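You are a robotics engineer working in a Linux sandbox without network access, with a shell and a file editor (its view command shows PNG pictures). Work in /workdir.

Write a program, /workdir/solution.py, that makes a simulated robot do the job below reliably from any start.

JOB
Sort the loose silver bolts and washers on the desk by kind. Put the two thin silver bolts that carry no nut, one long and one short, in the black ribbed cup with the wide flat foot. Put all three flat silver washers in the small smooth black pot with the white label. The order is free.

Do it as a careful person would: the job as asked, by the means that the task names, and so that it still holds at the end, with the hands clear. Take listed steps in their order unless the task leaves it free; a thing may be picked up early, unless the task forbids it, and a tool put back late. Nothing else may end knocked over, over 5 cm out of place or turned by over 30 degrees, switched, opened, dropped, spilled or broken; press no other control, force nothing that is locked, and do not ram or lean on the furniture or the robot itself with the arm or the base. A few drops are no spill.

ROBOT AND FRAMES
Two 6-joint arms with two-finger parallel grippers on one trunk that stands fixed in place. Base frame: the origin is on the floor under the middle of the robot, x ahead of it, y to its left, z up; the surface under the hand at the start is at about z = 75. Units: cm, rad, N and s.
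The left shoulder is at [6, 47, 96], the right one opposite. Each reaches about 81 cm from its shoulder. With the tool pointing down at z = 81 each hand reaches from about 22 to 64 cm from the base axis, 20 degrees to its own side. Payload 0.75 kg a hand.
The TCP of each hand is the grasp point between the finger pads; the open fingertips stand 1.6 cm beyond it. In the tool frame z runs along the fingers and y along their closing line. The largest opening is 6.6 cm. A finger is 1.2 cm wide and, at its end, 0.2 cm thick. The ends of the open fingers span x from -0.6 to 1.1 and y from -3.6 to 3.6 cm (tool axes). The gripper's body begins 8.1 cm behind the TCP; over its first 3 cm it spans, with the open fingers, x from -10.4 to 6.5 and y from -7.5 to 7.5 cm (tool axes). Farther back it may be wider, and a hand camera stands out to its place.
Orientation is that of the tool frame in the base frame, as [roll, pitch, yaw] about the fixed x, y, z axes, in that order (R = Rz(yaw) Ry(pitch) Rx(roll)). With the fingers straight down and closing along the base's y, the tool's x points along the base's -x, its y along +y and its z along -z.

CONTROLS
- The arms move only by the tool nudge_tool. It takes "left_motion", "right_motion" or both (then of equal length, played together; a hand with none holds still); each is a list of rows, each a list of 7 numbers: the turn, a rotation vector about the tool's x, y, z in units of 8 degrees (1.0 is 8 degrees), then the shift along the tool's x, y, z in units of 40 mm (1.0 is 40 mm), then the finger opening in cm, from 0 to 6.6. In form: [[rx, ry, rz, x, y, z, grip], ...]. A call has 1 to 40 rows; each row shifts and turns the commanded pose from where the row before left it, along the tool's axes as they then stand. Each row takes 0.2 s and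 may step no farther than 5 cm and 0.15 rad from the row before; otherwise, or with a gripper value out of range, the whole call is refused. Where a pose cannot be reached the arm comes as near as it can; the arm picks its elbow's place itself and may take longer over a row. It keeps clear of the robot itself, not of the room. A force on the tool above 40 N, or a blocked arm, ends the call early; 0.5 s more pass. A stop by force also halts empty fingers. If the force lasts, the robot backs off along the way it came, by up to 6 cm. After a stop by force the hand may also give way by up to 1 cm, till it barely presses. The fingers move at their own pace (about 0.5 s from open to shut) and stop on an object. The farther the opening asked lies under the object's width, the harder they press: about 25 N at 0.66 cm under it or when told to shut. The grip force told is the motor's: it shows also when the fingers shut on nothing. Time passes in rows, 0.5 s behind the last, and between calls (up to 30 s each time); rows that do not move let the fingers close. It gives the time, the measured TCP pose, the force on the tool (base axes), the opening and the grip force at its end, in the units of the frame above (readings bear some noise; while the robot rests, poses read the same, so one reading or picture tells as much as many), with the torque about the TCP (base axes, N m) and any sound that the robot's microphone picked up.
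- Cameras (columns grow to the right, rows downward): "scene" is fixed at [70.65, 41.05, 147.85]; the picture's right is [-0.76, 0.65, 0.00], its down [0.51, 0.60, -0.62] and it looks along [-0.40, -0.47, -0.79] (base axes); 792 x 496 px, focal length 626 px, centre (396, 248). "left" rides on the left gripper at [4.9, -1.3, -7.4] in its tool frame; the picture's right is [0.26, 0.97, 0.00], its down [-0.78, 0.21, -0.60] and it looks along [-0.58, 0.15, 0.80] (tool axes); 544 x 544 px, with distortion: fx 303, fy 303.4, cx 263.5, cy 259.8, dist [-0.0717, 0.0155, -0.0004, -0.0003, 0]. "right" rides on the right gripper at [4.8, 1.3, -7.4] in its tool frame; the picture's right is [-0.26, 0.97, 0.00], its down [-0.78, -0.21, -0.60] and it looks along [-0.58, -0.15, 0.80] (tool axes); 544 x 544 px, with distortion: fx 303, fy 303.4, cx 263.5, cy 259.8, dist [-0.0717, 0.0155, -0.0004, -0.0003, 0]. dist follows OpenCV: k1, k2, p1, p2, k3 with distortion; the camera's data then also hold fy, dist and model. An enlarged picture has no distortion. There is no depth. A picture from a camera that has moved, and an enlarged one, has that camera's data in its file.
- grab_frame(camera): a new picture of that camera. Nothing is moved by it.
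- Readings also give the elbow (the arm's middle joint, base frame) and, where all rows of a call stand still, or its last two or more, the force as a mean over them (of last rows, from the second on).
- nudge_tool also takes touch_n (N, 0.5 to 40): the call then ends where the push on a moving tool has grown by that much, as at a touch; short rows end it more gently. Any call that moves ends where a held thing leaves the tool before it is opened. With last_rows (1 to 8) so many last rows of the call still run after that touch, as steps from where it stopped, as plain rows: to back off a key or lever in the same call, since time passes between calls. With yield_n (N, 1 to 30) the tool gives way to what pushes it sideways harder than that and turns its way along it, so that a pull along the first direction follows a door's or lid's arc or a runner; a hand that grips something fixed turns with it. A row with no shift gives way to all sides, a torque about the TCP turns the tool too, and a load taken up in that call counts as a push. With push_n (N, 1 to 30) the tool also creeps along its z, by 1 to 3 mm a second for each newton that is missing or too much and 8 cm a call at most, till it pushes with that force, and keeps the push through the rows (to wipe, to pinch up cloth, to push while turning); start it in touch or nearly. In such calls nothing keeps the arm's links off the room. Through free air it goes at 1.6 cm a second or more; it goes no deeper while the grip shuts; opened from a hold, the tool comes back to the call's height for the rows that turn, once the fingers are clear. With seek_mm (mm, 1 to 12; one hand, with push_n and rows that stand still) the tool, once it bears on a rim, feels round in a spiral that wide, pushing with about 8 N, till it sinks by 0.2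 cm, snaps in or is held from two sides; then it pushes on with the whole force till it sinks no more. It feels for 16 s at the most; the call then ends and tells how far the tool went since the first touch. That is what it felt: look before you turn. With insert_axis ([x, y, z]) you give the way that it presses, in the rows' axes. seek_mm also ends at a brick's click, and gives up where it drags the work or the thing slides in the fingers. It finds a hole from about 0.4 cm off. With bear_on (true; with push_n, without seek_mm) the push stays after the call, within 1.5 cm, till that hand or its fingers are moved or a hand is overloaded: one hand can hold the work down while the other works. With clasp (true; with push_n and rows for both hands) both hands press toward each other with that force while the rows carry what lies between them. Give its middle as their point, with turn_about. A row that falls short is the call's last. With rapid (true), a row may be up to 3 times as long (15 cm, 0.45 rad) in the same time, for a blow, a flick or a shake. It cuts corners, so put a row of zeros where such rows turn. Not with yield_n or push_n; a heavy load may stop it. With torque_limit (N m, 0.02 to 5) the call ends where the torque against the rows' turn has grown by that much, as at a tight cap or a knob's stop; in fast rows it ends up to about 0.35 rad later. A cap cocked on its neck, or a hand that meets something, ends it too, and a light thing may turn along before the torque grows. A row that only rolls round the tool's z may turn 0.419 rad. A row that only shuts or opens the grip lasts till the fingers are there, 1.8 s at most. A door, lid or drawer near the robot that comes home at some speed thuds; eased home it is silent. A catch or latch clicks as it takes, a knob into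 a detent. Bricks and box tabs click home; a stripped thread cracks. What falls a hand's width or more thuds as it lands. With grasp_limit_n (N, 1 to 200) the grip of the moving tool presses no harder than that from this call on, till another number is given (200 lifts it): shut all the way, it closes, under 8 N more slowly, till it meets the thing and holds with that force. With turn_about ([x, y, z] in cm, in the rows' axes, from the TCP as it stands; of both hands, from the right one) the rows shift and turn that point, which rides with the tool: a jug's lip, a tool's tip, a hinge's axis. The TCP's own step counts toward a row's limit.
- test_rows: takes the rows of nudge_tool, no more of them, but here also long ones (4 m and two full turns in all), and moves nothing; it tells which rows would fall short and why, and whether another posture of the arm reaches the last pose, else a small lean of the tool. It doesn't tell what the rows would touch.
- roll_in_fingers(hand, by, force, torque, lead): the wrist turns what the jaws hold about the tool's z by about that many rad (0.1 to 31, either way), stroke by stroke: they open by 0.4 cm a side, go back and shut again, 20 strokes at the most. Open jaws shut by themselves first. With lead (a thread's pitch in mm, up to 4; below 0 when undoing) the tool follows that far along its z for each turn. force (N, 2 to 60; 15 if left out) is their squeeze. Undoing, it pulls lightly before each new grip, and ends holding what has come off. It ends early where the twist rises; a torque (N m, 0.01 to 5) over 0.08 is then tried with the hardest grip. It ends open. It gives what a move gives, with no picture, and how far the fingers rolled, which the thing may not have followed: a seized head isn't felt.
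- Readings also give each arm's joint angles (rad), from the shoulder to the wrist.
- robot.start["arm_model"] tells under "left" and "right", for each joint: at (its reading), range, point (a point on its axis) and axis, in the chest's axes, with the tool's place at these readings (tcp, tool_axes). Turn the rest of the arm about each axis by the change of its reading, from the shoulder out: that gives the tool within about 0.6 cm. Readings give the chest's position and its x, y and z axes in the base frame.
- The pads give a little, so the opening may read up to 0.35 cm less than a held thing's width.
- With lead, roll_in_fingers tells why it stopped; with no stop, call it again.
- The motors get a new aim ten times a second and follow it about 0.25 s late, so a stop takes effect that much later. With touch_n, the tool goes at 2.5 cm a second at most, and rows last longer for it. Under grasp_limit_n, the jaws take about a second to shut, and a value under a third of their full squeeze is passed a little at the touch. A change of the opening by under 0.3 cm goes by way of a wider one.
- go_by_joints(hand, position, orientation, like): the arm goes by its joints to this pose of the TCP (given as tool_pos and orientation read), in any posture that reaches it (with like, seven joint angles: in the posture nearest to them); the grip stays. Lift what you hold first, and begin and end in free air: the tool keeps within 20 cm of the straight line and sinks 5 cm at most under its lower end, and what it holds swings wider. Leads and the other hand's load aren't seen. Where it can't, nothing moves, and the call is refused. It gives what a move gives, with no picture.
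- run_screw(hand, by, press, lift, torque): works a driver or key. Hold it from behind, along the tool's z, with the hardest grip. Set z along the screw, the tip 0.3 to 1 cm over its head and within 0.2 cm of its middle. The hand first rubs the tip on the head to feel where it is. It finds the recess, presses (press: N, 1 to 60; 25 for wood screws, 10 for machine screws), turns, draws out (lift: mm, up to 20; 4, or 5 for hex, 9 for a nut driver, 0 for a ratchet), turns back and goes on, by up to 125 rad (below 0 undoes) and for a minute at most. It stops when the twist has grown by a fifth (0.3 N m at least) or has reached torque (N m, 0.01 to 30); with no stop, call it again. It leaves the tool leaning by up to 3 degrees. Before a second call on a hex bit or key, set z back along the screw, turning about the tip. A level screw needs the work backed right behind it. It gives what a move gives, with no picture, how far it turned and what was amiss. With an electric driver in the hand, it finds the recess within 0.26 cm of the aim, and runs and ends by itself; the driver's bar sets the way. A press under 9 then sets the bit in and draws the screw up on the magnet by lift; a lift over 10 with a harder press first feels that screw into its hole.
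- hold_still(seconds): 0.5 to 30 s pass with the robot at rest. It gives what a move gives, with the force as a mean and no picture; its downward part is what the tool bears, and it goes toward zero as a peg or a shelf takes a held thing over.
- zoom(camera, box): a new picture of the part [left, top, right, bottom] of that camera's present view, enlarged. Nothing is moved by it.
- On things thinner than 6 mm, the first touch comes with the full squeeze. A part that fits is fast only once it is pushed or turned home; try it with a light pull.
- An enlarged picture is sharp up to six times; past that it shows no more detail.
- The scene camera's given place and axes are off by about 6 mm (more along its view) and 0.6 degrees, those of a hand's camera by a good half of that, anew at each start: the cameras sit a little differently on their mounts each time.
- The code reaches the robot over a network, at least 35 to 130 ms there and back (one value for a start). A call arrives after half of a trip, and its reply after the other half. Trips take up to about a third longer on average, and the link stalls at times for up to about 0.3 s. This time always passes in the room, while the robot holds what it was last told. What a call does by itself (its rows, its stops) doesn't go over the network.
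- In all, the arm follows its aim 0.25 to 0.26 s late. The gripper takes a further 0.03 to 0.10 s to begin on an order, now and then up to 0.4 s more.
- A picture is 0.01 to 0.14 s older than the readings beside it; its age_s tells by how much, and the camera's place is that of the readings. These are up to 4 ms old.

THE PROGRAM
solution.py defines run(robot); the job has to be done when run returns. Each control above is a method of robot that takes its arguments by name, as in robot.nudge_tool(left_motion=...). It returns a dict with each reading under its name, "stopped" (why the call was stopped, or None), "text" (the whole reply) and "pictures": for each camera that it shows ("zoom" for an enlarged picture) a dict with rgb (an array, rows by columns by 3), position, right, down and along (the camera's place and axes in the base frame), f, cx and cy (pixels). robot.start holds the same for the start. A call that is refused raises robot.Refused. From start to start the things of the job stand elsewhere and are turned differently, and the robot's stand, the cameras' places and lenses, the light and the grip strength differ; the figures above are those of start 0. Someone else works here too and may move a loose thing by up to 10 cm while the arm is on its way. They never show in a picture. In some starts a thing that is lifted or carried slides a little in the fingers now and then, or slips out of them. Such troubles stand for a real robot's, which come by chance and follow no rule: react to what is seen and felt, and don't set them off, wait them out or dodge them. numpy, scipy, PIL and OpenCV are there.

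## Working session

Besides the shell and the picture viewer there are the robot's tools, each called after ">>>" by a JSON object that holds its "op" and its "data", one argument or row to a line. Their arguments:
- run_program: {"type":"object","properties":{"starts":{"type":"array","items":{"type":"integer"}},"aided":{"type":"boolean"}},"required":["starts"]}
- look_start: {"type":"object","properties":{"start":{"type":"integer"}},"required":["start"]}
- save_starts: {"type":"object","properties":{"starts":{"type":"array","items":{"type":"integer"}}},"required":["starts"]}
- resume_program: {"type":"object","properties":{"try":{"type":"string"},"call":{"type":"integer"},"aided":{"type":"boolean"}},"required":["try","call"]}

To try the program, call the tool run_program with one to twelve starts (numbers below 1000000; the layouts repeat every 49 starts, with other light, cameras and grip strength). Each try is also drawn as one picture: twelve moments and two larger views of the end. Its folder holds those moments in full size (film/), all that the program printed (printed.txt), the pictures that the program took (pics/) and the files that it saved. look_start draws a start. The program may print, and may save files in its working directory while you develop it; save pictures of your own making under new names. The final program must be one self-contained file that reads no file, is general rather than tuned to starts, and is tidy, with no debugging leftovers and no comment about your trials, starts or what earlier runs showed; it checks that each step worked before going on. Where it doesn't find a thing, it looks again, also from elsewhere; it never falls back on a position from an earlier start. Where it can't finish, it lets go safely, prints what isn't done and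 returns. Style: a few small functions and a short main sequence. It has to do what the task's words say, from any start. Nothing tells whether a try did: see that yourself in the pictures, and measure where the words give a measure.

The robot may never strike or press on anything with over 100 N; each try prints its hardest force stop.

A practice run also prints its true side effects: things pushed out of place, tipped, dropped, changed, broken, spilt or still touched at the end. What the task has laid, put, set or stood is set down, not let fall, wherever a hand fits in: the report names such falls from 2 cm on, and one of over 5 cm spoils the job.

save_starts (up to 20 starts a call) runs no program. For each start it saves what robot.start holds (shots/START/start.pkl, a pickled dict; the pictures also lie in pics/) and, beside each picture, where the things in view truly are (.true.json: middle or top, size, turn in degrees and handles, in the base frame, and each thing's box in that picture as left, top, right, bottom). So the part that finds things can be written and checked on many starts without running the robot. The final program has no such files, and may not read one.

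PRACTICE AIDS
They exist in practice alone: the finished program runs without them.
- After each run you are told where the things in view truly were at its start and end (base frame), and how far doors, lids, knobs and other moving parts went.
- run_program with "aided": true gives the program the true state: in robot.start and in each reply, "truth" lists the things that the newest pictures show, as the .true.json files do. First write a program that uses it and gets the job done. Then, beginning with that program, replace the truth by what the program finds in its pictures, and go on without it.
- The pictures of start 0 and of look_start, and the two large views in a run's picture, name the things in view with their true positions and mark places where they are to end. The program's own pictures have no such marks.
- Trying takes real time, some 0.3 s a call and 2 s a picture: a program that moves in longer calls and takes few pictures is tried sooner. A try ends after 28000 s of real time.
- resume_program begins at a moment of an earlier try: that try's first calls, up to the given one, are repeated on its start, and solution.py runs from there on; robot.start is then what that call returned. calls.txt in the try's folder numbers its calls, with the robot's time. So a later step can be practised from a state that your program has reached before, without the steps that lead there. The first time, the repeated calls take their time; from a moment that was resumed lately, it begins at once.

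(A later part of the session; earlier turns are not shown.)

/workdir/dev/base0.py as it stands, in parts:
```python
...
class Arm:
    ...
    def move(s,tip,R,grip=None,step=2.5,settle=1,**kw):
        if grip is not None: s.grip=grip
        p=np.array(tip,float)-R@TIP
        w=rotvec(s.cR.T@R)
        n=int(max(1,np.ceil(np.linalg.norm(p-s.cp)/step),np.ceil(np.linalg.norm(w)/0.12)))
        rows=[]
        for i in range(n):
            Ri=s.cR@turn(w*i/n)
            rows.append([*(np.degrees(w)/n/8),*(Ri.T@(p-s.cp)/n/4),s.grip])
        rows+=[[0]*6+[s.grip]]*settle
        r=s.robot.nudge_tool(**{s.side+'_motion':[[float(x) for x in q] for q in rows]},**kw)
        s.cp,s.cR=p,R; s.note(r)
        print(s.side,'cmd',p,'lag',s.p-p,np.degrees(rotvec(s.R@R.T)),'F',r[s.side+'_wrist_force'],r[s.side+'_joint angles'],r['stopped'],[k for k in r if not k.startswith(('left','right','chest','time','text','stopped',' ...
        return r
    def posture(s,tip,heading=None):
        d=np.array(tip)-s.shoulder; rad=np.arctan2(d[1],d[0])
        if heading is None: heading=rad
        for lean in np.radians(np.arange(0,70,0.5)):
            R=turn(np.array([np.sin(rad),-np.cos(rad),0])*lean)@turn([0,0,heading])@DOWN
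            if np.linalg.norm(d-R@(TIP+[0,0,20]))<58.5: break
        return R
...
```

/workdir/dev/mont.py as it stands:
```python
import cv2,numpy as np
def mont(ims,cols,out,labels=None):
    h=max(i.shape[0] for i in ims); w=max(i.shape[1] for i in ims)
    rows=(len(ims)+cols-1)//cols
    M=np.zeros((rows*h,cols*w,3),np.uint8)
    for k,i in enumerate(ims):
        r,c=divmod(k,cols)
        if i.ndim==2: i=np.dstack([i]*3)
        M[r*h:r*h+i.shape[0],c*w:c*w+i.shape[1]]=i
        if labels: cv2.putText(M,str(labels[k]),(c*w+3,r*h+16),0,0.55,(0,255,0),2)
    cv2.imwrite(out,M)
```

>>> {"op": "run_program", "data": {
  "starts": [1,2,9],
  "aided": true
}}

```text
start 1: the program ran to its end; ended at 67 s after 69 calls; force stops 0; side effects: none; picture: runs/003_start1/film.png
truly, at the start (base frame, cm): long six-millimetre bolt middle [40.7, 20.2, 75.4], turned -109.0 degrees; ribbed end cap middle [54.4, 9.3, 76.2], turned -42.0 degrees; short six-millimetre bolt middle [27.2, 15.2, 75.4], turned -123.0 degrees; eight-millimetre washer middle [31.4, 0.4, 75.1], turned -93.0 degrees; small black pot middle [60.4, -9.5, 76.7], turned 152.0 degrees; six-millimetre washer middle [26.7, -12.7, 75.1], turned 55.0 degrees; six-millimetre washer middle [46.2, -20.8, 75.1], turned -59.0 degrees; vented controller lid middle [55.9, 27.8, 78.4], turned -61.0 degrees; black controller box middle [56.6, 28.1, 76.6], turned -69.0 degrees; yellow bolt middle [51.5, -29.0, 76.8], turned -78.0 degrees; yellow nut middle [51.5, -29.0, 76.4], turned -78.0 degrees; big silver bolt middle [55.0, -35.0, 77.1], turned -78.0 degrees; big silver nut middle [55.0, -35.0, 76.5], turned -78.0 degrees
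truly, at the end (base frame, cm): long six-millimetre bolt middle [40.7, 20.2, 75.4], turned -109.0 degrees; ribbed end cap middle [54.4, 9.3, 76.2], turned -42.0 degrees; short six-millimetre bolt middle [27.2, 15.2, 75.4], turned -123.0 degrees; eight-millimetre washer middle [31.4, 0.4, 75.1], turned -93.0 degrees; small black pot middle [60.4, -9.5, 76.7], turned 152.0 degrees; six-millimetre washer middle [26.7, -12.7, 75.1], turned 55.0 degrees; six-millimetre washer middle [46.2, -20.8, 75.1], turned -59.0 degrees; yellow bolt middle [51.5, -29.0, 76.8], turned -78.0 degrees; yellow nut middle [51.5, -29.0, 76.4], turned -78.0 degrees
truly, parts that move: controller power button slides from 0 (shut) to 2 (open) mm: -0 at the start, -0 to -0 on the way, -0 at the end
[ 0.08  0.41 -0.04] F [-19.9, -13.9, 0.4] [0.602, 0.953, 0.0, 0.731, 0.005, 1.054, -0.002] None []
right cmd [60.11 -9.7  82.08] lag [-0.17 -0.11  0.28] [-0.14  0.55  0.02] F [-26.0, -17.9, 2.4] [0.602, 1.033, 0.0, 0.714, 0.003, 1.028, -0.002] None []
right cmd [60.06 -9.73 86.57] lag [-0.22 -0.11 -2.07] [-0.77  1.64 -0.04] F [28.0, 19.2, -3.5] [0.602, 0.99, 0.0, 0.73, 0.005, 1.044, -0.002] None []
right cmd [ 32.19 -19.84  99.6 ] lag [ 0.35  0.17 -0.52] [-0.65  0.28 -0.02] F [12.9, 12.6, 1.1] [0.803, 0.101, 0.0, 1.677, -0.003, 1.375, 0.101] None []
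right cmd [ 17.22 -19.88 103.6 ] lag [ 0.2   0.23 -0.26] [-0.28 -0.15 -0.08] F [6.4, 13.1, 2.0] [1.176, -0.199, 0.0, 1.88, -0.003, 1.466, 0.677] None []
left cmd [32.19 19.84 99.6 ] lag [-0.41  0.26  0.12] [-0.05 -0.11  0.02] F [-11.2, 10.5, -5.1] [0.806, 0.063, 0.0, 1.705, 0.0, 1.374, 0.106] None []
left cmd [40.62 19.96 86.6 ] lag [-0.25 -0.04  0.36] [ 0.03  0.09 -0.01] F [-14.0, 9.9, 2.3] [0.667, 0.408, 0.0, 1.656, 0.0, 1.079, -1.236] None []
left cmd [40.62 19.96 79.1 ] lag [ 0.35 -0.33  0.57] [-0.38 -0.39 -0.01] F [4.1, -2.9, 5.3] [0.663, 0.552, 0.0, 1.695, 0.0, 0.885, -1.239] None []
left cmd [40.62 19.96 86.6 ] lag [-0.37  0.17 -1.28] [ 1.04  1.44 -0.  ] F [-2.9, 1.3, -8.8] [0.665, 0.447, 0.0, 1.656, 0.0, 1.072, -1.239] None []
left cmd [27.06 14.99 86.6 ] lag [ 0.17  0.12 -0.57] [0.86 0.37 0.01] F [9.4, -12.9, -2.9] [0.984, 0.281, 0.0, 1.899, -0.003, 0.979, -1.161] None []
left cmd [27.06 14.99 79.1 ] lag [ 0.41 -0.34  0.71] [-0.6  -0.61  0.01] F [1.7, -2.7, 5.7] [0.986, 0.41, 0.0, 1.951, -0.003, 0.766, -1.159] None []
left cmd [27.06 14.99 86.6 ] lag [-0.13  0.35 -1.07] [ 1.23  0.74 -0.1 ] F [-2.8, 2.0, -9.4] [0.988, 0.286, 0.0, 1.911, -0.003, 0.969, -1.159] None []
left cmd [54.35  9.34 86.62] lag [-0.2  -0.27  0.13] [-0.25  0.19 -0.44] F [-27.5, 20.1, -3.2] [0.665, 0.932, 0.0, 0.731, 0.005, 1.288, -0.005] None []
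left cmd [54.41  9.29 82.12] lag [-0.31 -0.03  0.05] [ 0.13  0.5  -0.12] F [-20.6, 15.6, 1.9] [0.665, 1.025, 0.0, 0.7, 0.003, 1.279, 0.0] None []
left cmd [54.35  9.34 86.62] lag [-0.32 -0.03 -2.16] [ 1.27  1.77 -0.11] F [9.0, -7.4, -5.9] [0.665, 0.977, 0.0, 0.714, 0.002, 1.297, 0.0] None []
left cmd [32.19 19.84 99.6 ] lag [ 0.27 -0.11 -0.5 ] [ 0.4   0.33 -0.21] F [12.4, -12.0, 1.0] [0.801, 0.096, 0.0, 1.682, -0.002, 1.372, 0.098] None []
left cmd [ 17.22  19.88 103.6 ] lag [ 0.22 -0.25 -0.09] [ 0.44 -0.11 -0.03] F [7.0, -12.2, 3.4] [1.178, -0.197, 0.0, 1.871, -0.003, 1.473, 0.677] None []

start 2: the program ran to its end; ended at 67 s after 69 calls; force stops 0; side effects: none; picture: runs/003_start2/film.png
truly, at the start (base frame, cm): long six-millimetre bolt middle [41.8, 11.2, 75.4], turned 10.0 degrees; ribbed end cap middle [49.1, 4.2, 76.2], turned 176.0 degrees; short six-millimetre bolt middle [22.5, 7.6, 75.4], turned -128.0 degrees; eight-millimetre washer middle [21.6, 2.5, 75.1], turned -142.0 degrees; small black pot middle [42.9, -19.1, 76.7], turned 109.0 degrees; six-millimetre washer middle [32.2, -1.0, 75.1], turned -102.0 degrees; six-millimetre washer middle [36.5, -11.8, 75.1], turned -96.0 degrees; vented controller lid middle [50.9, 27.8, 78.4], turned -61.0 degrees; black controller box middle [51.6, 28.1, 76.6], turned -69.0 degrees; yellow bolt middle [46.5, -29.0, 76.8], turned -78.0 degrees; yellow nut middle [46.5, -29.0, 76.4], turned -78.0 degrees; big silver bolt middle [50.0, -35.0, 77.1], turned -78.0 degrees; big silver nut middle [50.0, -35.0, 76.5], turned -78.0 degrees; short five-millimetre bolt middle [45.2, 49.2, 75.3], turned -50.0 degrees; medium spanner middle [58.0, -22.0, 75.4], turned -28.0 degrees
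truly, at the end (base frame, cm): long six-millimetre bolt middle [41.8, 11.2, 75.4], turned 10.0 degrees; ribbed end cap middle [49.1, 4.2, 76.2], turned 176.0 degrees; short six-millimetre bolt middle [22.5, 7.6, 75.4], turned -128.0 degrees; eight-millimetre washer middle [21.6, 2.5, 75.1], turned -142.0 degrees; small black pot middle [42.9, -19.1, 76.7], turned 109.0 degrees; six-millimetre washer middle [32.2, -1.0, 75.1], turned -102.0 degrees; six-millimetre washer middle [36.5, -11.8, 75.1], turned -96.0 degrees; yellow bolt middle [46.5, -29.0, 76.8], turned -78.0 degrees; yellow nut middle [46.5, -29.0, 76.4], turned -78.0 degrees; vented controller lid middle [50.9, 27.8, 78.4], turned -61.0 degrees; black controller box middle [51.6, 28.1, 76.6], turned -69.0 degrees; big silver bolt middle [50.0, -35.0, 77.1], turned -78.0 degrees; big silver nut middle [50.0, -35.0, 76.5], turned -78.0 degrees
09 -0.95] [-0.9   1.33  0.25] F [5.1, 4.0, -4.6] [0.651, 0.513, 0.0, 1.529, 0.002, 1.127, -0.002] None []
right cmd [ 43.1  -18.95  82.1 ] lag [0.16 0.25 0.84] [ 0.56 -0.58  0.13] F [1.8, 2.2, 5.7] [0.649, 0.553, 0.0, 1.56, 0.003, 1.016, -0.002] None []
right cmd [ 43.1  -18.95  86.6 ] lag [-0.33 -0.16 -1.  ] [-0.96  1.43  0.02] F [-1.0, -0.7, -8.1] [0.648, 0.517, 0.0, 1.524, 0.002, 1.133, -0.002] None []
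right cmd [ 32.19 -19.84  99.6 ] lag [ 0.4   0.1  -0.25] [-0.54  0.59 -0.02] F [11.6, 11.0, 0.5] [0.796, 0.101, 0.0, 1.669, 0.002, 1.388, 0.094] None []
right cmd [ 17.22 -19.88 103.6 ] lag [ 0.14  0.07 -0.09] [-0.23 -0.13  0.26] F [5.8, 10.9, 1.7] [1.178, -0.206, 0.0, 1.88, -0.003, 1.471, 0.674] None []
left cmd [32.19 19.84 99.6 ] lag [-0.07  0.29  0.31] [-0.06 -0.1  -0.09] F [-10.8, 10.8, -4.7] [0.799, 0.068, 0.0, 1.691, 0.0, 1.381, 0.098] None []
left cmd [42.05 11.24 86.6 ] lag [-0.17  0.18  0.38] [ 0.13 -0.21 -0.28] F [-14.4, 13.3, 0.2] [0.782, 0.618, 0.0, 1.293, -0.003, 1.23, 0.953] None []
left cmd [42.05 11.24 79.1 ] lag [ 0.35 -0.05  1.06] [-0.48 -0.78 -0.  ] F [4.0, -4.7, 5.0] [0.778, 0.728, 0.0, 1.34, -0.003, 1.059, 0.953] None []
left cmd [42.05 11.24 86.6 ] lag [-0.19  0.43 -1.45] [1.28 1.16 0.11] F [-2.5, 2.1, -8.5] [0.778, 0.658, 0.0, 1.29, -0.002, 1.227, 0.955] None []
left cmd [22.65  7.8  86.6 ] lag [ 0.31  0.17 -0.66] [ 1.26 -0.07 -0.11] F [8.0, -15.6, -2.2] [1.166, 0.401, 0.0, 1.709, -0.01, 1.051, 2.077] None []
left cmd [22.65  7.8  79.1 ] lag [ 0.3  -0.36  0.52] [-0.46 -0.77  0.  ] F [2.6, -4.1, 5.3] [1.169, 0.518, 0.0, 1.763, -0.012, 0.848, 2.086] None []
left cmd [22.65  7.8  86.6 ] lag [-0.04  0.41 -1.14] [1.73 0.07 0.07] F [-1.6, 1.6, -9.2] [1.171, 0.403, 0.0, 1.723, -0.01, 1.042, 2.084] None []
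left cmd [49.09  4.21 86.62] lag [-0.07 -0.12  0.31] [ 0.26 -0.03 -0.07] F [-23.3, 22.9, -2.9] [0.785, 0.932, 0.0, 0.721, -0.003, 1.328, 0.002] None []
left cmd [49.14  4.16 82.12] lag [-0.06  0.05  0.36] [0.31 0.27 0.02] F [-21.6, 20.3, 0.9] [0.782, 1.025, 0.0, 0.686, 0.0, 1.318, -0.002] None []
left cmd [49.09  4.21 86.62] lag [-0.15  0.11 -1.77] [1.18 1.24 0.01] F [22.4, -24.0, -1.8] [0.782, 0.965, 0.0, 0.723, 0.0, 1.318, -0.002] None []
left cmd [32.19 19.84 99.6 ] lag [ 0.34 -0.18 -0.49] [0.45 0.22 0.31] F [11.2, -10.5, 1.3] [0.803, 0.101, 0.0, 1.677, -0.002, 1.374, 0.106] None []
left cmd [ 17.22  19.88 103.6 ] lag [ 0.47 -0.19 -0.26] [ 0.48 -0.39  0.14] F [6.8, -11.7, 3.2] [1.173, -0.197, 0.0, 1.876, -0.009, 1.468, 0.675] None []

start 9: the program ran to its end; ended at 65 s after 69 calls; force stops 1, the hardest at 40 N; side effects: none; picture: runs/003_start9/film.png
truly, at the start (base frame, cm): long six-millimetre bolt middle [35.7, 10.2, 75.4], turned -17.0 degrees; ribbed end cap middle [48.2, 16.5, 76.2], turned -108.0 degrees; short six-millimetre bolt middle [29.3, 3.6, 75.4], turned 60.0 degrees; eight-millimetre washer middle [26.5, -1.3, 75.1], turned -6.0 degrees; small black pot middle [59.2, -4.4, 76.7], turned -103.0 degrees; six-millimetre washer middle [23.8, -18.6, 75.1], turned 43.0 degrees; six-millimetre washer middle [37.5, -21.1, 75.1], turned -8.0 degrees; vented controller lid middle [55.9, 27.8, 78.4], turned -61.0 degrees; black controller box middle [56.6, 28.1, 76.6], turned -69.0 degrees; yellow bolt middle [51.5, -29.0, 76.8], turned -78.0 degrees; yellow nut middle [51.5, -29.0, 76.4], turned -78.0 degrees
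truly, at the end (base frame, cm): long six-millimetre bolt middle [35.7, 10.2, 75.4], turned -17.0 degrees; ribbed end cap middle [48.2, 16.5, 76.2], turned -108.0 degrees; eight-millimetre washer middle [26.5, -1.3, 75.1], turned -6.0 degrees; small black pot middle [59.2, -4.4, 76.7], turned -103.0 degrees; six-millimetre washer middle [23.8, -18.6, 75.1], turned 43.0 degrees; six-millimetre washer middle [37.5, -21.1, 75.1], turned -8.0 degrees; medium spanner middle [63.0, -22.0, 75.4], turned -28.0 degrees; vented controller lid middle [55.9, 27.8, 78.4], turned -61.0 degrees; black controller box middle [56.6, 28.1, 76.6], turned -69.0 degrees
truly, parts that move: touch pad slides from 0 (shut) to 1 (open) mm: -0 at the start, -0 to -0 on the way, -0 at the end
0, 0.702, 0.005, 0.956, 0.0] None []
right cmd [ 32.19 -19.84  99.6 ] lag [ 25.93  14.88 -14.81] [ 17.27 -20.52  -1.51] F [-27.8, -22.7, -0.5] [0.677, 0.991, 0.0, 0.742, 0.007, 0.942, 0.0] stopped in row 2 (right hand): the force on the tool passed its limit at 40 N (the readings are from after the stop); the commanded pose is now the measured one ['stops so far']
right cmd [ 17.22 -19.88 103.6 ] lag [ 25.56  14.58 -22.19] [ 15.71 -19.34  -1.41] F [14.9, 16.7, -6.9] [0.88, 0.639, 0.0, 1.536, -0.171, 0.548, 0.531] None ['stops so far']
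left cmd [32.19 19.84 99.6 ] lag [-0.28  0.18 -0.06] [0.57 0.27 0.14] F [-11.3, 9.2, -3.9] [0.808, 0.075, 0.0, 1.695, -0.003, 1.382, 0.108] None ['stops so far']
left cmd [35.94 10.13 86.6 ] lag [-0.03  0.47  0.02] [0.47 0.04 0.06] F [-10.0, 14.4, 1.3] [0.885, 0.517, 0.0, 1.485, -0.005, 1.147, 0.592] None ['stops so far']
left cmd [35.94 10.13 79.1 ] lag [ 0.32 -0.03  0.38] [-0.27 -0.58  0.06] F [2.6, -3.2, 5.5] [0.885, 0.644, 0.0, 1.527, -0.005, 0.962, 0.593] None ['stops so far']
left cmd [35.94 10.13 86.6 ] lag [-0.26  0.5  -1.62] [1.82 1.12 0.1 ] F [-1.6, 2.5, -8.4] [0.888, 0.555, 0.0, 1.48, -0.005, 1.145, 0.593] None ['stops so far']
left cmd [29.18  3.38 86.6 ] lag [ 0.14  0.35 -0.14] [ 0.4  -0.34  0.39] F [-9.3, 18.1, -0.2] [1.08, 0.581, 0.0, 1.379, -0.009, 1.185, -1.005] None ['stops so far']
left cmd [29.18  3.38 79.1 ] lag [ 0.31 -0.1   0.49] [-0.1  -0.51  0.27] F [2.6, -3.7, 5.5] [1.08, 0.7, 0.0, 1.415, -0.01, 1.021, -1.005] None ['stops so far']
left cmd [29.18  3.38 86.6 ] lag [-0.25  0.7  -2.16] [2.39 0.71 0.13] F [-1.3, 3.2, -8.9] [1.084, 0.62, 0.0, 1.382, -0.009, 1.182, -1.005] None ['stops so far']
left cmd [48.4  16.35 86.6 ] lag [-0.12 -0.03  0.11] [ 0.17 -0.12 -0.34] F [-16.6, 11.9, -0.9] [0.628, 0.684, 0.0, 1.185, -0.003, 1.274, -0.002] None ['stops so far']
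left cmd [48.4  16.35 82.1 ] lag [ 0.16 -0.12  0.49] [-0.07 -0.45 -0.22] F [3.7, -3.0, 6.2] [0.628, 0.742, 0.0, 1.223, -0.003, 1.169, -0.002] None ['stops so far']
left cmd [48.4  16.35 86.6 ] lag [-0.57  0.35 -2.16] [ 1.58  1.83 -0.28] F [-2.1, 0.7, -9.0] [0.628, 0.723, 0.0, 1.196, -0.003, 1.269, -0.002] None ['stops so far']
left cmd [32.19 19.84 99.6 ] lag [ 0.27  0.   -0.8 ] [0.78 0.61 0.14] F [12.5, -12.1, 2.1] [0.799, 0.101, 0.0, 1.684, -0.002, 1.374, 0.103] None ['stops so far']
left cmd [ 17.22  19.88 103.6 ] lag [ 0.1  -0.16 -0.38] [ 0.61 -0.14 -0.26] F [6.5, -12.9, 3.2] [1.182, -0.199, 0.0, 1.881, -0.005, 1.468, 0.677] None ['stops so far']
```

```bash
cd /workdir; python3 -c "
import sys,pickle;sys.path.insert(0,'dev')
from mont import *
L=pickle.load(open('runs/003_start1/log.pkl','rb'))
s=[e for e in L if e['cam']!='scene'][2:]
mont([cv2.resize(e['pic']['rgb'][...,::-1],(310,310),interpolation=cv2.INTER_AREA) for e in s],6,'dev/a.png',[e['tag'] for e in s])
"; head -30 runs/003_start2/printed.txt | cut -c1-200
```

```text
left cmd [ 17.22  19.88 103.6 ] lag [ 0.38 -0.23 -0.35] [ 0.19 -0.43  0.14] F [4.7, -9.9, 1.0] [1.176, -0.197, 0.0, 1.881, -0.009, 1.459, 0.679] None []
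right cmd [ 17.22 -19.88 103.6 ] lag [ 0.23 -0.21 -0.33] [-0.59 -0.19 -0.37] F [5.1, 11.6, 4.2] [1.173, -0.209, 0.0, 1.892, -0.007, 1.468, 0.679] None []
right cmd [ 32.19 -19.84  99.6 ] lag [-0.08 -0.27  0.11] [-0.06  0.1  -0.14] F [-9.7, -8.8, -3.3] [0.799, 0.072, 0.0, 1.693, 0.0, 1.377, 0.099] None []
right cmd [21.68  2.74 86.6 ] lag [ 0.28 -0.07  0.39] [-0.35 -0.35 -0.27] F [-6.6, -19.0, -0.9] [1.262, 0.681, 0.0, 1.182, -0.007, 1.283, 0.003] None []
right cmd [21.68  2.74 79.1 ] lag [0.43 0.19 0.81] [ 0.07 -0.36  0.02] F [-0.1, 5.0, 5.4] [1.26, 0.785, 0.0, 1.237, -0.007, 1.117, -0.003] None []
right cmd [21.68  2.74 86.6 ] lag [ 0.26 -0.64 -1.67] [-2.24  0.31 -0.09] F [-0.2, -1.3, -9.4] [1.26, 0.712, 0.0, 1.197, -0.007, 1.272, -0.002] None []
right cmd [32.32 -0.78 86.6 ] lag [-0.09 -0.05  0.4 ] [-0.1  -0.18  0.38] F [-7.2, -12.8, 0.0] [1.056, 0.714, 0.0, 1.119, -0.003, 1.309, -0.002] None []
right cmd [32.32 -0.78 79.1 ] lag [0.16 0.13 1.01] [ 0.35 -0.43  0.15] F [1.9, 3.8, 5.0] [1.054, 0.81, 0.0, 1.183, -0.003, 1.14, -0.002] None []
right cmd [32.32 -0.78 86.6 ] lag [-0.04 -0.42 -1.75] [-1.94  0.87 -0.01] F [-0.5, -1.5, -8.2] [1.051, 0.757, 0.0, 1.115, -0.003, 1.307, 0.0] None []
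right cmd [ 36.66 -11.61  86.6 ] lag [-0.12 -0.06 -0.98] [-1.1   0.83  0.23] F [10.7, 13.8, -3.7] [0.859, 0.531, 0.0, 1.499, -0.002, 1.138, -0.002] None []
right cmd [ 36.66 -11.61  79.1 ] lag [0.21 0.34 0.94] [ 0.33 -0.41  0.34] F [0.7, 3.1, 5.2] [0.859, 0.62, 0.0, 1.552, -0.002, 0.962, -0.002] None []
right cmd [ 36.66 -11.61  86.6 ] lag [-0.2  -0.34 -1.23] [-1.56  1.08  0.11] F [-0.3, -1.8, -8.2] [0.857, 0.531, 0.0, 1.508, -0.003, 1.136, -0.002] None []
right cmd [ 43.1  -18.95  86.6 ] lag [-0.45 -0.09 -0.95] [-0.9   1.33  0.25] F [5.1, 4.0, -4.6] [0.651, 0.513, 0.0, 1.529, 0.002, 1.127, -0.002] None []
right cmd [ 43.1  -18.95  82.1 ] lag [0.16 0.25 0.84] [ 0.56 -0.58  0.13] F [1.8, 2.2, 5.7] [0.649, 0.553, 0.0, 1.56, 0.003, 1.016, -0.002] None []
right cmd [ 43.1  -18.95  86.6 ] lag [-0.33 -0.16 -1.  ] [-0.96  1.43  0.02] F [-1.0, -0.7, -8.1] [0.648, 0.517, 0.0, 1.524, 0.002, 1.133, -0.002] None []
right cmd [ 32.19 -19.84  99.6 ] lag [ 0.4   0.1  -0.25] [-0.54  0.59 -0.02] F [11.6, 11.0, 0.5] [0.796, 0.101, 0.0, 1.669, 0.002, 1.388, 0.094] None []
right cmd [ 17.22 -19.88 103.6 ] lag [ 0.14  0.07 -0.09] [-0.23 -0.13  0.26] F [5.8, 10.9, 1.7] [1.178, -0.206, 0.0, 1.88, -0.003, 1.471, 0.674] None []
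left cmd [32.19 19.84 99.6 ] lag [-0.07  0.29  0.31] [-0.06 -0.1  -0.09] F [-10.8, 10.8, -4.7] [0.799, 0.068, 0.0, 1.691, 0.0, 1.381, 0.098] None []
left cmd [42.05 11.24 86.6 ] lag [-0.17  0.18  0.38] [ 0.13 -0.21 -0.28] F [-14.4, 13.3, 0.2] [0.782, 0.618, 0.0, 1.293, -0.003, 1.23, 0.953] None []
left cmd [42.05 11.24 79.1 ] lag [ 0.35 -0.05  1.06] [-0.48 -0.78 -0.  ] F [4.0, -4.7, 5.0] [0.778, 0.728, 0.0, 1.34, -0.003, 1.059, 0.953] None []
left cmd [42.05 11.24 86.6 ] lag [-0.19  0.43 -1.45] [1.28 1.16 0.11] F [-2.5, 2.1, -8.5] [0.778, 0.658, 0.0, 1.29, -0.002, 1.227, 0.955] None []
left cmd [22.65  7.8  86.6 ] lag [ 0.31  0.17 -0.66] [ 1.26 -0.07 -0.11] F [8.0, -15.6, -2.2] [1.166, 0.401, 0.0, 1.709, -0.01, 1.051, 2.077] None []
left cmd [22.65  7.8  79.1 ] lag [ 0.3  -0.36  0.52] [-0.46 -0.77  0.  ] F [2.6, -4.1, 5.3] [1.169, 0.518, 0.0, 1.763, -0.012, 0.848, 2.086] None []
left cmd [22.65  7.8  86.6 ] lag [-0.04  0.41 -1.14] [1.73 0.07 0.07] F [-1.6, 1.6, -9.2] [1.171, 0.403, 0.0, 1.723, -0.01, 1.042, 2.084] None []
left cmd [49.09  4.21 86.62] lag [-0.07 -0.12  0.31] [ 0.26 -0.03 -0.07] F [-23.3, 22.9, -2.9] [0.785, 0.932, 0.0, 0.721, -0.003, 1.328, 0.002] None []
left cmd [49.14  4.16 82.12] lag [-0.06  0.05  0.36] [0.31 0.27 0.02] F [-21.6, 20.3, 0.9] [0.782, 1.025, 0.0, 0.686, 0.0, 1.318, -0.002] None []
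left cmd [49.09  4.21 86.62] lag [-0.15  0.11 -1.77] [1.18 1.24 0.01] F [22.4, -24.0, -1.8] [0.782, 0.965, 0.0, 0.723, 0.0, 1.318, -0.002] None []
left cmd [32.19 19.84 99.6 ] lag [ 0.34 -0.18 -0.49] [0.45 0.22 0.31] F [11.2, -10.5, 1.3] [0.803, 0.101, 0.0, 1.677, -0.002, 1.374, 0.106] None []
left cmd [ 17.22  19.88 103.6 ] lag [ 0.47 -0.19 -0.26] [ 0.48 -0.39  0.14] F [6.8, -11.7, 3.2] [1.173, -0.197, 0.0, 1.876, -0.009, 1.468, 0.675] None []
```

View /workdir/dev/a.png

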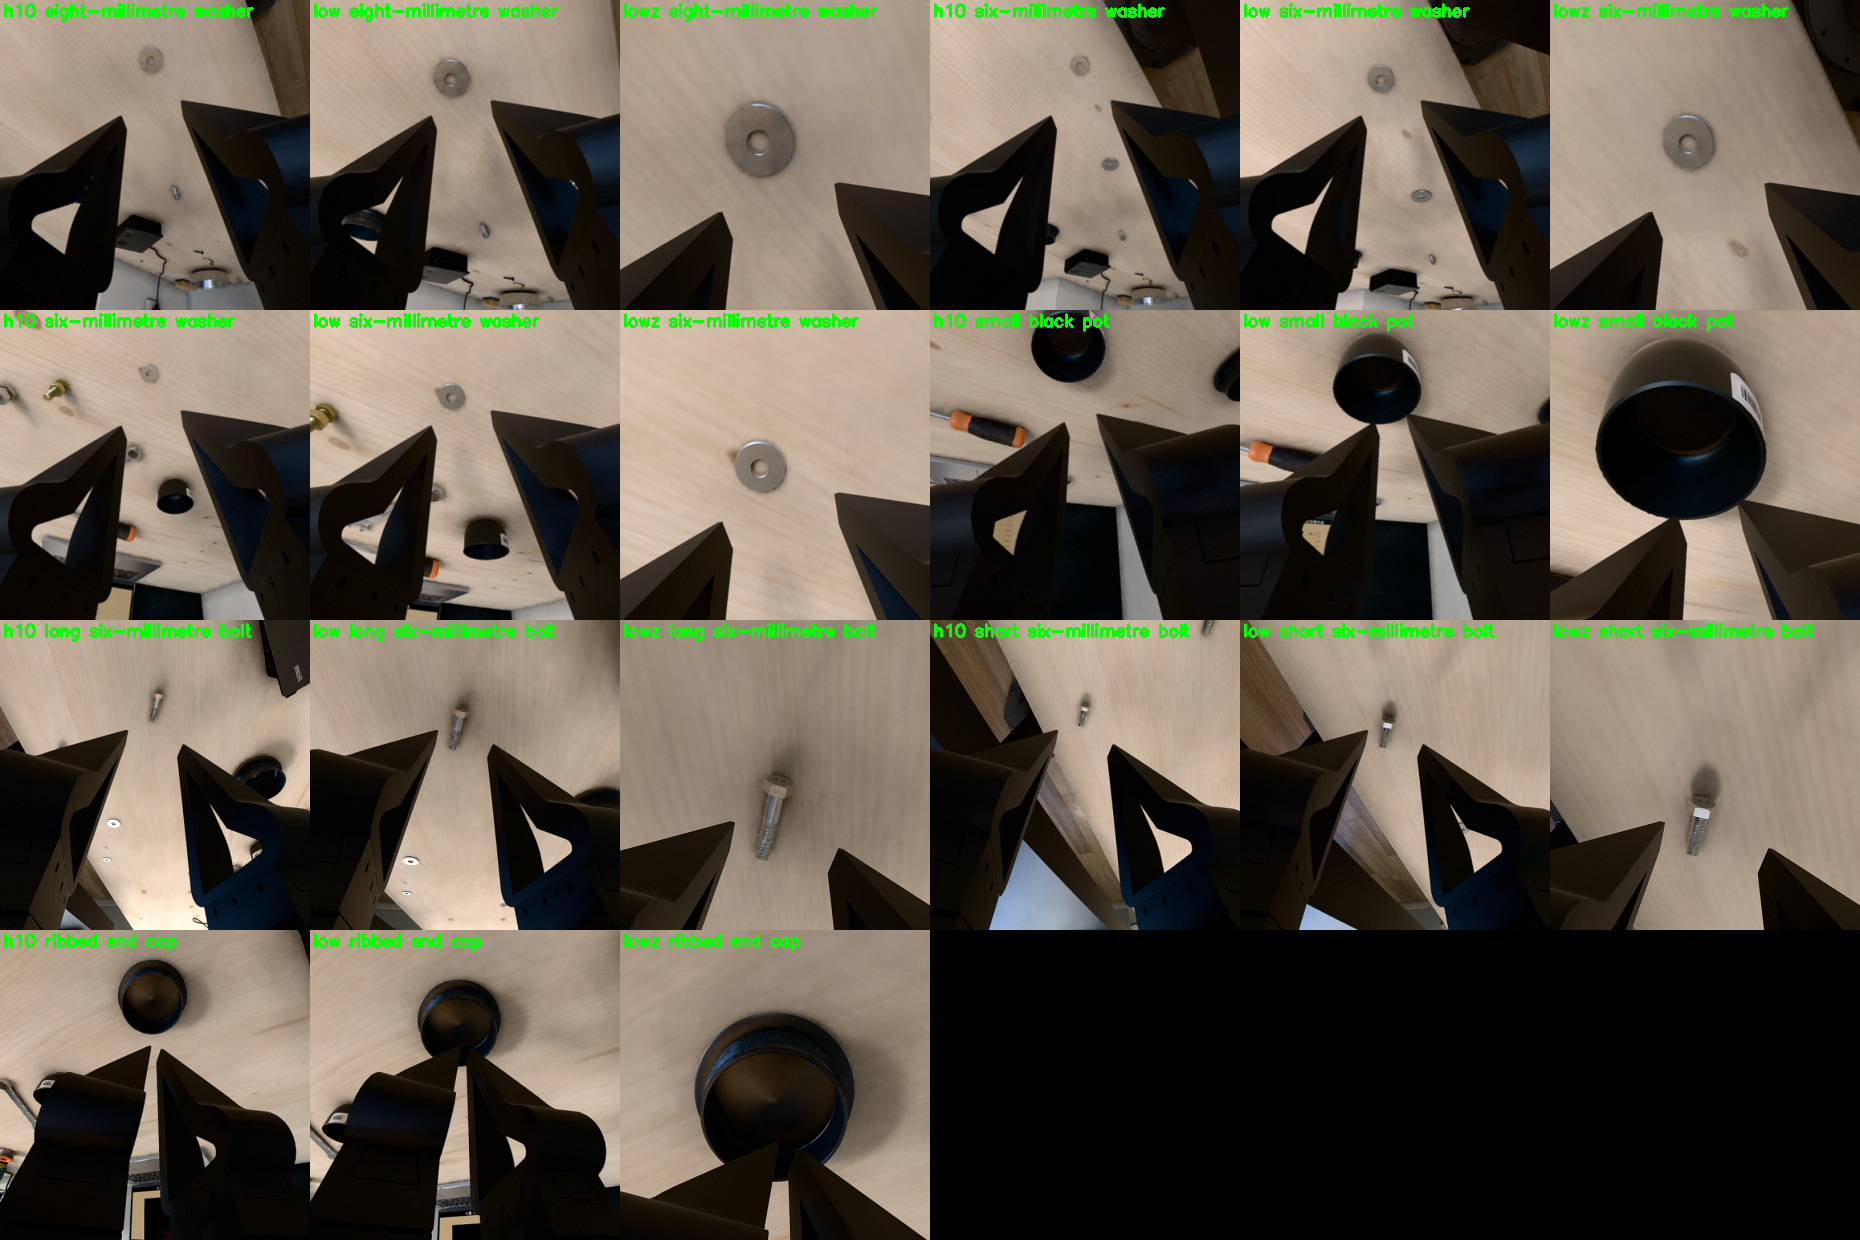

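```bash
cd /workdir; python3 - <<'E'
for f in ('dev/base0.py','solution.py'):
    s=open(f).read()
    s=s.replace("<58.5: break","<56.5: break")
    s=s.replace("        print(s.side,'cmd'","        if r['stopped']: s.cp,s.cR=s.p.copy(),s.R.copy()\n        log(s.side,'cmd'")
    s=s.replace("LOG=[]\n","LOG=[]\ndef log(*a): print(*a,file=open('dbg.txt','a'))\n")
    open(f,'w').write(s)
E
cp solution.py dev/collect1.py
```

```text
(no output)
```

>>> {"op": "run_program", "data": {
  "starts": [0,3,7,8,12,13,14,17],
  "aided": true
}}

```text
start 0: the program ran to its end; ended at 65 s after 69 calls; force stops 0; side effects: none; picture: runs/004_start0/film.png
truly, at the start (base frame, cm): long six-millimetre bolt middle [48.3, 20.4, 75.4], turned -21.0 degrees; ribbed end cap middle [55.7, 18.9, 76.2], turned 1.0 degrees; short six-millimetre bolt middle [45.1, 8.9, 75.4], turned -104.0 degrees; eight-millimetre washer middle [45.1, 1.3, 75.1], turned 113.0 degrees; small black pot middle [54.8, -7.6, 76.7], turned -94.0 degrees; six-millimetre washer middle [44.4, -4.2, 75.1], turned 124.0 degrees; six-millimetre washer middle [48.1, -22.2, 75.1], turned 108.0 degrees; vented controller lid middle [60.9, 32.8, 78.4], turned -61.0 degrees; black controller box middle [61.6, 33.1, 76.6], turned -69.0 degrees; yellow bolt middle [56.5, -24.0, 76.8], turned -78.0 degrees; yellow nut middle [56.5, -24.0, 76.4], turned -78.0 degrees; big silver bolt middle [60.0, -30.0, 77.1], turned -78.0 degrees; big silver nut middle [60.0, -30.0, 76.5], turned -78.0 degrees; medium spanner middle [68.0, -17.0, 75.4], turned -28.0 degrees
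truly, at the end (base frame, cm): long six-millimetre bolt middle [48.3, 20.4, 75.4], turned -21.0 degrees; ribbed end cap middle [55.7, 18.9, 76.2], turned 1.0 degrees; short six-millimetre bolt middle [45.1, 8.9, 75.4], turned -104.0 degrees; eight-millimetre washer middle [45.1, 1.3, 75.1], turned 113.0 degrees; small black pot middle [54.8, -7.6, 76.7], turned -94.0 degrees; six-millimetre washer middle [44.4, -4.2, 75.1], turned 124.0 degrees; six-millimetre washer middle [48.1, -22.2, 75.1], turned 108.0 degrees

start 3: the program ran to its end; ended at 62 s after 69 calls; force stops 0; side effects: none; picture: runs/004_start3/film.png
truly, at the start (base frame, cm): long six-millimetre bolt middle [35.3, 15.2, 75.4], turned -102.0 degrees; ribbed end cap middle [50.7, 11.6, 76.2], turned 138.0 degrees; short six-millimetre bolt middle [29.4, 13.3, 75.4], turned 67.0 degrees; eight-millimetre washer middle [24.1, 11.4, 75.1], turned -64.0 degrees; small black pot middle [58.9, -0.4, 76.7], turned 41.0 degrees; six-millimetre washer middle [23.8, -5.0, 75.1], turned -71.0 degrees; six-millimetre washer middle [45.6, -9.3, 75.1], turned 39.0 degrees; yellow bolt middle [51.5, -19.0, 76.8], turned -78.0 degrees; yellow nut middle [51.5, -19.0, 76.4], turned -78.0 degrees; big silver bolt middle [55.0, -25.0, 77.1], turned -78.0 degrees; big silver nut middle [55.0, -25.0, 76.5], turned -78.0 degrees; vented controller lid middle [55.9, 37.8, 78.4], turned -61.0 degrees; medium spanner middle [63.0, -12.0, 75.4], turned -28.0 degrees; black controller box middle [56.6, 38.1, 76.6], turned -69.0 degrees; green circuit board middle [63.0, -35.0, 76.0], turned -82.0 degrees
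truly, at the end (base frame, cm): long six-millimetre bolt middle [35.3, 15.2, 75.4], turned -102.0 degrees; ribbed end cap middle [50.7, 11.6, 76.2], turned 138.0 degrees; short six-millimetre bolt middle [29.4, 13.3, 75.4], turned 67.0 degrees; eight-millimetre washer middle [24.1, 11.4, 75.1], turned -64.0 degrees; small black pot middle [58.9, -0.4, 76.7], turned 41.0 degrees; six-millimetre washer middle [23.8, -5.0, 75.1], turned -71.0 degrees; six-millimetre washer middle [45.6, -9.3, 75.1], turned 39.0 degrees; yellow bolt middle [51.5, -19.0, 76.8], turned -78.0 degrees; yellow nut middle [51.5, -19.0, 76.4], turned -78.0 degrees
truly, parts that move: touch pad slides from 0 (shut) to 1 (open) mm: -0 at the start, -0 to -0 on the way, -0 at the end

start 7: the program ran to its end; ended at 66 s after 69 calls; force stops 0; side effects: none; picture: runs/004_start7/film.png
truly, at the start (base frame, cm): long six-millimetre bolt middle [36.2, 17.8, 75.4], turned 55.0 degrees; ribbed end cap middle [49.0, 1.3, 76.2], turned 48.0 degrees; short six-millimetre bolt middle [32.9, 12.2, 75.4], turned 26.0 degrees; eight-millimetre washer middle [24.9, 1.2, 75.1], turned 160.0 degrees; small black pot middle [47.6, -17.1, 76.7], turned -25.0 degrees; six-millimetre washer middle [28.1, -19.0, 75.1], turned -113.0 degrees; six-millimetre washer middle [42.3, -24.2, 75.1], turned 128.0 degrees; yellow bolt middle [51.5, -29.0, 76.8], turned -78.0 degrees; yellow nut middle [51.5, -29.0, 76.4], turned -78.0 degrees; big silver bolt middle [55.0, -35.0, 77.1], turned -78.0 degrees; big silver nut middle [55.0, -35.0, 76.5], turned -78.0 degrees; vented controller lid middle [55.9, 27.8, 78.4], turned -61.0 degrees; black controller box middle [56.6, 28.1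, 76.6], turned -69.0 degrees; medium spanner middle [63.0, -22.0, 75.4], turned -28.0 degrees
truly, at the end (base frame, cm): long six-millimetre bolt middle [36.2, 17.8, 75.4], turned 55.0 degrees; ribbed end cap middle [49.0, 1.3, 76.2], turned 48.0 degrees; short six-millimetre bolt middle [32.9, 12.2, 75.4], turned 26.0 degrees; eight-millimetre washer middle [24.9, 1.2, 75.1], turned 160.0 degrees; small black pot middle [47.6, -17.1, 76.7], turned -25.0 degrees; six-millimetre washer middle [28.1, -19.0, 75.1], turned -113.0 degrees; six-millimetre washer middle [42.3, -24.2, 75.1], turned 128.0 degrees

start 8: the program ran to its end; ended at 66 s after 69 calls; force stops 0; side effects: none; picture: runs/004_start8/film.png
truly, at the start (base frame, cm): long six-millimetre bolt middle [40.0, 25.5, 75.4], turned 147.0 degrees; ribbed end cap middle [59.5, 18.8, 76.2], turned 19.0 degrees; short six-millimetre bolt middle [32.5, 15.1, 75.4], turned -89.0 degrees; eight-millimetre washer middle [36.0, 3.7, 75.1], turned 9.0 degrees; small black pot middle [52.3, 4.0, 76.7], turned 105.0 degrees; six-millimetre washer middle [28.5, -8.2, 75.1], turned -59.0 degrees; six-millimetre washer middle [44.2, -21.2, 75.1], turned 67.0 degrees; vented controller lid middle [60.9, 32.8, 78.4], turned -61.0 degrees; black controller box middle [61.6, 33.1, 76.6], turned -69.0 degrees; yellow bolt middle [56.5, -24.0, 76.8], turned -78.0 degrees; yellow nut middle [56.5, -24.0, 76.4], turned -78.0 degrees; short five-millimetre bolt middle [55.2, 54.2, 75.3], turned -50.0 degrees; big silver bolt middle [60.0, -30.0, 77.1], turned -78.0 degrees; big silver nut middle [60.0, -30.0, 76.5], turned -78.0 degrees; medium spanner middle [68.0, -17.0, 75.4], turned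 -28.0 degrees; medium eight-millimetre bolt middle [55.8, 62.3, 75.5], turned -80.0 degrees
truly, at the end (base frame, cm): long six-millimetre bolt middle [40.0, 25.5, 75.4], turned 147.0 degrees; ribbed end cap middle [59.5, 18.8, 76.2], turned 19.0 degrees; short six-millimetre bolt middle [32.5, 15.1, 75.4], turned -89.0 degrees; eight-millimetre washer middle [36.0, 3.7, 75.1], turned 9.0 degrees; small black pot middle [52.3, 4.0, 76.7], turned 105.0 degrees; six-millimetre washer middle [28.5, -8.2, 75.1], turned -59.0 degrees; six-millimetre washer middle [44.2, -21.2, 75.1], turned 67.0 degrees
truly, parts that move: controller power button slides from 0 (shut) to 2 (open) mm: -0 at the start, -0 to -0 on the way, -0 at the end

start 12: the program ran to its end; ended at 63 s after 69 calls; force stops 0; side effects: none; picture: runs/004_start12/film.png
truly, at the start (base frame, cm): long six-millimetre bolt middle [38.8, 16.0, 75.4], turned -7.0 degrees; ribbed end cap middle [61.4, 13.4, 76.2], turned -24.0 degrees; short six-millimetre bolt middle [23.3, 11.4, 75.4], turned -82.0 degrees; eight-millimetre washer middle [30.5, 6.8, 75.1], turned 43.0 degrees; small black pot middle [47.7, 3.0, 76.7], turned -134.0 degrees; six-millimetre washer middle [31.5, -10.3, 75.1], turned 144.0 degrees; six-millimetre washer middle [42.6, -16.6, 75.1], turned -122.0 degrees; vented controller lid middle [55.9, 37.8, 78.4], turned -61.0 degrees; black controller box middle [56.6, 38.1, 76.6], turned -69.0 degrees; yellow bolt middle [51.5, -19.0, 76.8], turned -78.0 degrees; yellow nut middle [51.5, -19.0, 76.4], turned -78.0 degrees; big silver bolt middle [55.0, -25.0, 77.1], turned -78.0 degrees; big silver nut middle [55.0, -25.0, 76.5], turned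 -78.0 degrees
truly, at the end (base frame, cm): long six-millimetre bolt middle [38.8, 16.0, 75.4], turned -7.0 degrees; ribbed end cap middle [61.4, 13.4, 76.2], turned -24.0 degrees; short six-millimetre bolt middle [23.3, 11.4, 75.4], turned -82.0 degrees; eight-millimetre washer middle [30.5, 6.8, 75.1], turned 43.0 degrees; small black pot middle [47.7, 3.0, 76.7], turned -134.0 degrees; six-millimetre washer middle [31.5, -10.3, 75.1], turned 144.0 degrees; six-millimetre washer middle [42.6, -16.6, 75.1], turned -122.0 degrees; yellow bolt middle [51.5, -19.0, 76.8], turned -78.0 degrees; yellow nut middle [51.5, -19.0, 76.4], turned -78.0 degrees
truly, parts that move: touch pad slides from 0 (shut) to 1 (open) mm: -0 at the start, -0 to -0 on the way, -0 at the end

start 13: the program ran to its end; ended at 57 s after 69 calls; force stops 0; side effects: none; picture: runs/004_start13/film.png
truly, at the start (base frame, cm): long six-millimetre bolt middle [36.9, 15.2, 75.4], turned -94.0 degrees; ribbed end cap middle [48.2, 16.9, 76.2], turned 10.0 degrees; short six-millimetre bolt middle [30.1, 1.5, 75.4], turned 116.0 degrees; eight-millimetre washer middle [31.3, -10.1, 75.1], turned -132.0 degrees; small black pot middle [50.6, -9.9, 76.7], turned 124.0 degrees; six-millimetre washer middle [28.5, -12.1, 75.1], turned 104.0 degrees; six-millimetre washer middle [38.3, -25.4, 75.1], turned 175.0 degrees; yellow bolt middle [51.5, -29.0, 76.8], turned -78.0 degrees; yellow nut middle [51.5, -29.0, 76.4], turned -78.0 degrees; vented controller lid middle [55.9, 27.8, 78.4], turned -61.0 degrees; black controller box middle [56.6, 28.1, 76.6], turned -69.0 degrees; medium spanner middle [63.0, -22.0, 75.4], turned -28.0 degrees
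truly, at the end (base frame, cm): long six-millimetre bolt middle [36.9, 15.2, 75.4], turned -94.0 degrees; ribbed end cap middle [48.2, 16.9, 76.2], turned 10.0 degrees; short six-millimetre bolt middle [30.1, 1.5, 75.4], turned 116.0 degrees; eight-millimetre washer middle [31.3, -10.1, 75.1], turned -132.0 degrees; small black pot middle [50.6, -9.9, 76.7], turned 124.0 degrees; six-millimetre washer middle [28.5, -12.1, 75.1], turned 104.0 degrees; six-millimetre washer middle [38.3, -25.4, 75.1], turned 175.0 degrees

start 14: the program ran to its end; ended at 58 s after 69 calls; force stops 0; side effects: none; picture: runs/004_start14/film.png
truly, at the start (base frame, cm): long six-millimetre bolt middle [48.7, 18.6, 75.4], turned -160.0 degrees; ribbed end cap middle [56.0, -6.9, 76.2], turned 8.0 degrees; short six-millimetre bolt middle [40.3, 4.5, 75.4], turned 154.0 degrees; eight-millimetre washer middle [32.3, 0.2, 75.1], turned 56.0 degrees; small black pot middle [54.4, -15.8, 76.7], turned -160.0 degrees; six-millimetre washer middle [40.4, -5.8, 75.1], turned -100.0 degrees; six-millimetre washer middle [48.1, -20.6, 75.1], turned -82.0 degrees; vented controller lid middle [60.9, 27.8, 78.4], turned -61.0 degrees; yellow bolt middle [56.5, -29.0, 76.8], turned -78.0 degrees; yellow nut middle [56.5, -29.0, 76.4], turned -78.0 degrees; black controller box middle [61.6, 28.1, 76.6], turned -69.0 degrees; big silver bolt middle [60.0, -35.0, 77.1], turned -78.0 degrees; big silver nut middle [60.0, -35.0, 76.5], turned -78.0 degrees
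truly, at the end (base frame, cm): long six-millimetre bolt middle [48.7, 18.6, 75.4], turned -160.0 degrees; ribbed end cap middle [56.0, -6.9, 76.2], turned 8.0 degrees; short six-millimetre bolt middle [40.3, 4.5, 75.4], turned 154.0 degrees; eight-millimetre washer middle [32.3, 0.2, 75.1], turned 56.0 degrees; small black pot middle [54.4, -15.8, 76.7], turned -160.0 degrees; six-millimetre washer middle [40.4, -5.8, 75.1], turned -100.0 degrees; six-millimetre washer middle [48.1, -20.6, 75.1], turned -82.0 degrees

start 17: the program ran to its end; ended at 64 s after 69 calls; force stops 0; side effects: none; picture: runs/004_start17/film.png
truly, at the start (base frame, cm): long six-millimetre bolt middle [37.7, 9.8, 75.4], turned -99.0 degrees; ribbed end cap middle [44.4, 7.5, 76.2], turned 112.0 degrees; short six-millimetre bolt middle [32.6, 1.7, 75.4], turned -23.0 degrees; eight-millimetre washer middle [32.2, -3.5, 75.1], turned -106.0 degrees; small black pot middle [47.9, -3.7, 76.7], turned -114.0 degrees; six-millimetre washer middle [31.2, -16.8, 75.1], turned 107.0 degrees; six-millimetre washer middle [41.8, -25.3, 75.1], turned 143.0 degrees; yellow bolt middle [46.5, -29.0, 76.8], turned -78.0 degrees; yellow nut middle [46.5, -29.0, 76.4], turned -78.0 degrees; vented controller lid middle [50.9, 27.8, 78.4], turned -61.0 degrees; black controller box middle [51.6, 28.1, 76.6], turned -69.0 degrees; big silver bolt middle [50.0, -35.0, 77.1], turned -78.0 degrees; big silver nut middle [50.0, -35.0, 76.5], turned -78.0 degrees; medium spanner middle [58.0, -22.0, 75.4], turned -28.0 degrees; green circuit board middle [58.0, -45.0, 76.0], turned -82.0 degrees
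truly, at the end (base frame, cm): long six-millimetre bolt middle [37.7, 9.8, 75.4], turned -99.0 degrees; ribbed end cap middle [38.7, 3.3, 76.2], turned 123.0 degrees; short six-millimetre bolt middle [32.6, 1.7, 75.4], turned -23.0 degrees; eight-millimetre washer middle [32.2, -3.5, 75.1], turned -106.0 degrees; small black pot middle [47.9, -3.7, 76.7], turned -114.0 degrees; six-millimetre washer middle [31.2, -16.8, 75.1], turned 107.0 degrees; six-millimetre washer middle [41.8, -25.3, 75.1], turned 143.0 degrees; yellow bolt middle [46.5, -29.0, 76.8], turned -78.0 degrees; yellow nut middle [46.5, -29.0, 76.4], turned -78.0 degrees; vented controller lid middle [50.9, 27.8, 78.4], turned -61.0 degrees
```

```bash
cd /workdir; cat > dev/reg0.py <<'E'
import pickle,numpy as np,cv2,sys,glob
from scipy.spatial.transform import Rotation as Rot
from mont import mont
np.set_printoptions(precision=2,suppress=True,linewidth=200)
DESK=75.
class View:
    def __init__(s,p,R=None,t=None):
        s.p=p; s.rgb=p['rgb']
        s.R=np.array([p['right'],p['down'],p['along']]).T if R is None else R
        s.t=np.array(p['position'],float) if t is None else t
    def px(s,X):
        p=s.p; c=(X-s.t)@s.R; z=np.maximum(c[...,2],1e-3)
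        x,y=c[...,0]/z,c[...,1]/z
        if 'dist' in p:
            k1,k2,p1,p2,_=p['dist']; r=np.minimum(x*x+y*y,4); k=1+k1*r+k2*r*r
            x,y=x*k+2*p1*x*y+p2*(r+2*x*x),y*k+p1*(r+2*y*y)+2*p2*x*y
        return np.stack([p['cx']+p['f']*x-0.5,p['cy']+p.get('fy',p['f'])*y-0.5],-1).astype(np.float32)
    def ortho(s,G):
        uv=s.px(G); h,w=s.rgb.shape[:2]
        ok=(uv[...,0]>=0)&(uv[...,0]<=w-1)&(uv[...,1]>=0)&(uv[...,1]<=h-1)
        return cv2.remap(s.rgb.astype(np.float32),uv,None,cv2.INTER_LINEAR,borderMode=cv2.BORDER_REPLICATE),ok
def grid(x0,x1,y0,y1,res,z=DESK):
    x,y=np.meshgrid(np.arange(x0,x1,res),np.arange(y0,y1,res),indexing='ij')
    return np.stack([x,y,np.full_like(x,z)],-1)
def G(a,s): return cv2.GaussianBlur(a,(0,0),s)
def band(im,s1,s2,w=(1/3,1/3,1/3)):
    l=(np.log(im+5)@np.array(w)).astype(np.float32); return G(l,s1)-G(l,s2)
def show(b,k=6000): return np.clip(128+b*k,0,255).astype(np.uint8)
if __name__=='__main__':
    ims=[]
    for run in sys.argv[1:]:
        L=pickle.load(open(f'runs/{run}/log.pkl','rb'))
        e=[e for e in L if e['tag'].startswith('h10 six')][1]
        c=e['p']
        g=grid(c[0]-12,c[0]+8,c[1]-12,c[1]+8,0.05)
        M=np.zeros(g.shape,np.float32)
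        for t in L:
            if t['tag']=='tile':
                o,ok=View(t['pic']).ortho(g); M[ok]=o[ok]
        H,ok=View(e['pic']).ortho(g)
        ims+=[M[...,::-1].astype(np.uint8),show(band(M,1.3,6)),show(band(H,1.3,6)),H[...,::-1].astype(np.uint8)]
    mont(ims,4,'dev/a.png')
E
cd /workdir; PYTHONPATH=dev python3 dev/reg0.py 003_start1 003_start9 004_start13 004_start17
```

```text
Traceback (most recent call last):
  File "/workdir/dev/reg0.py", line 1, in <module>
    import pickle,numpy as np,cv2,sys,glob
ModuleNotFoundError: No module named 'cv2'
```

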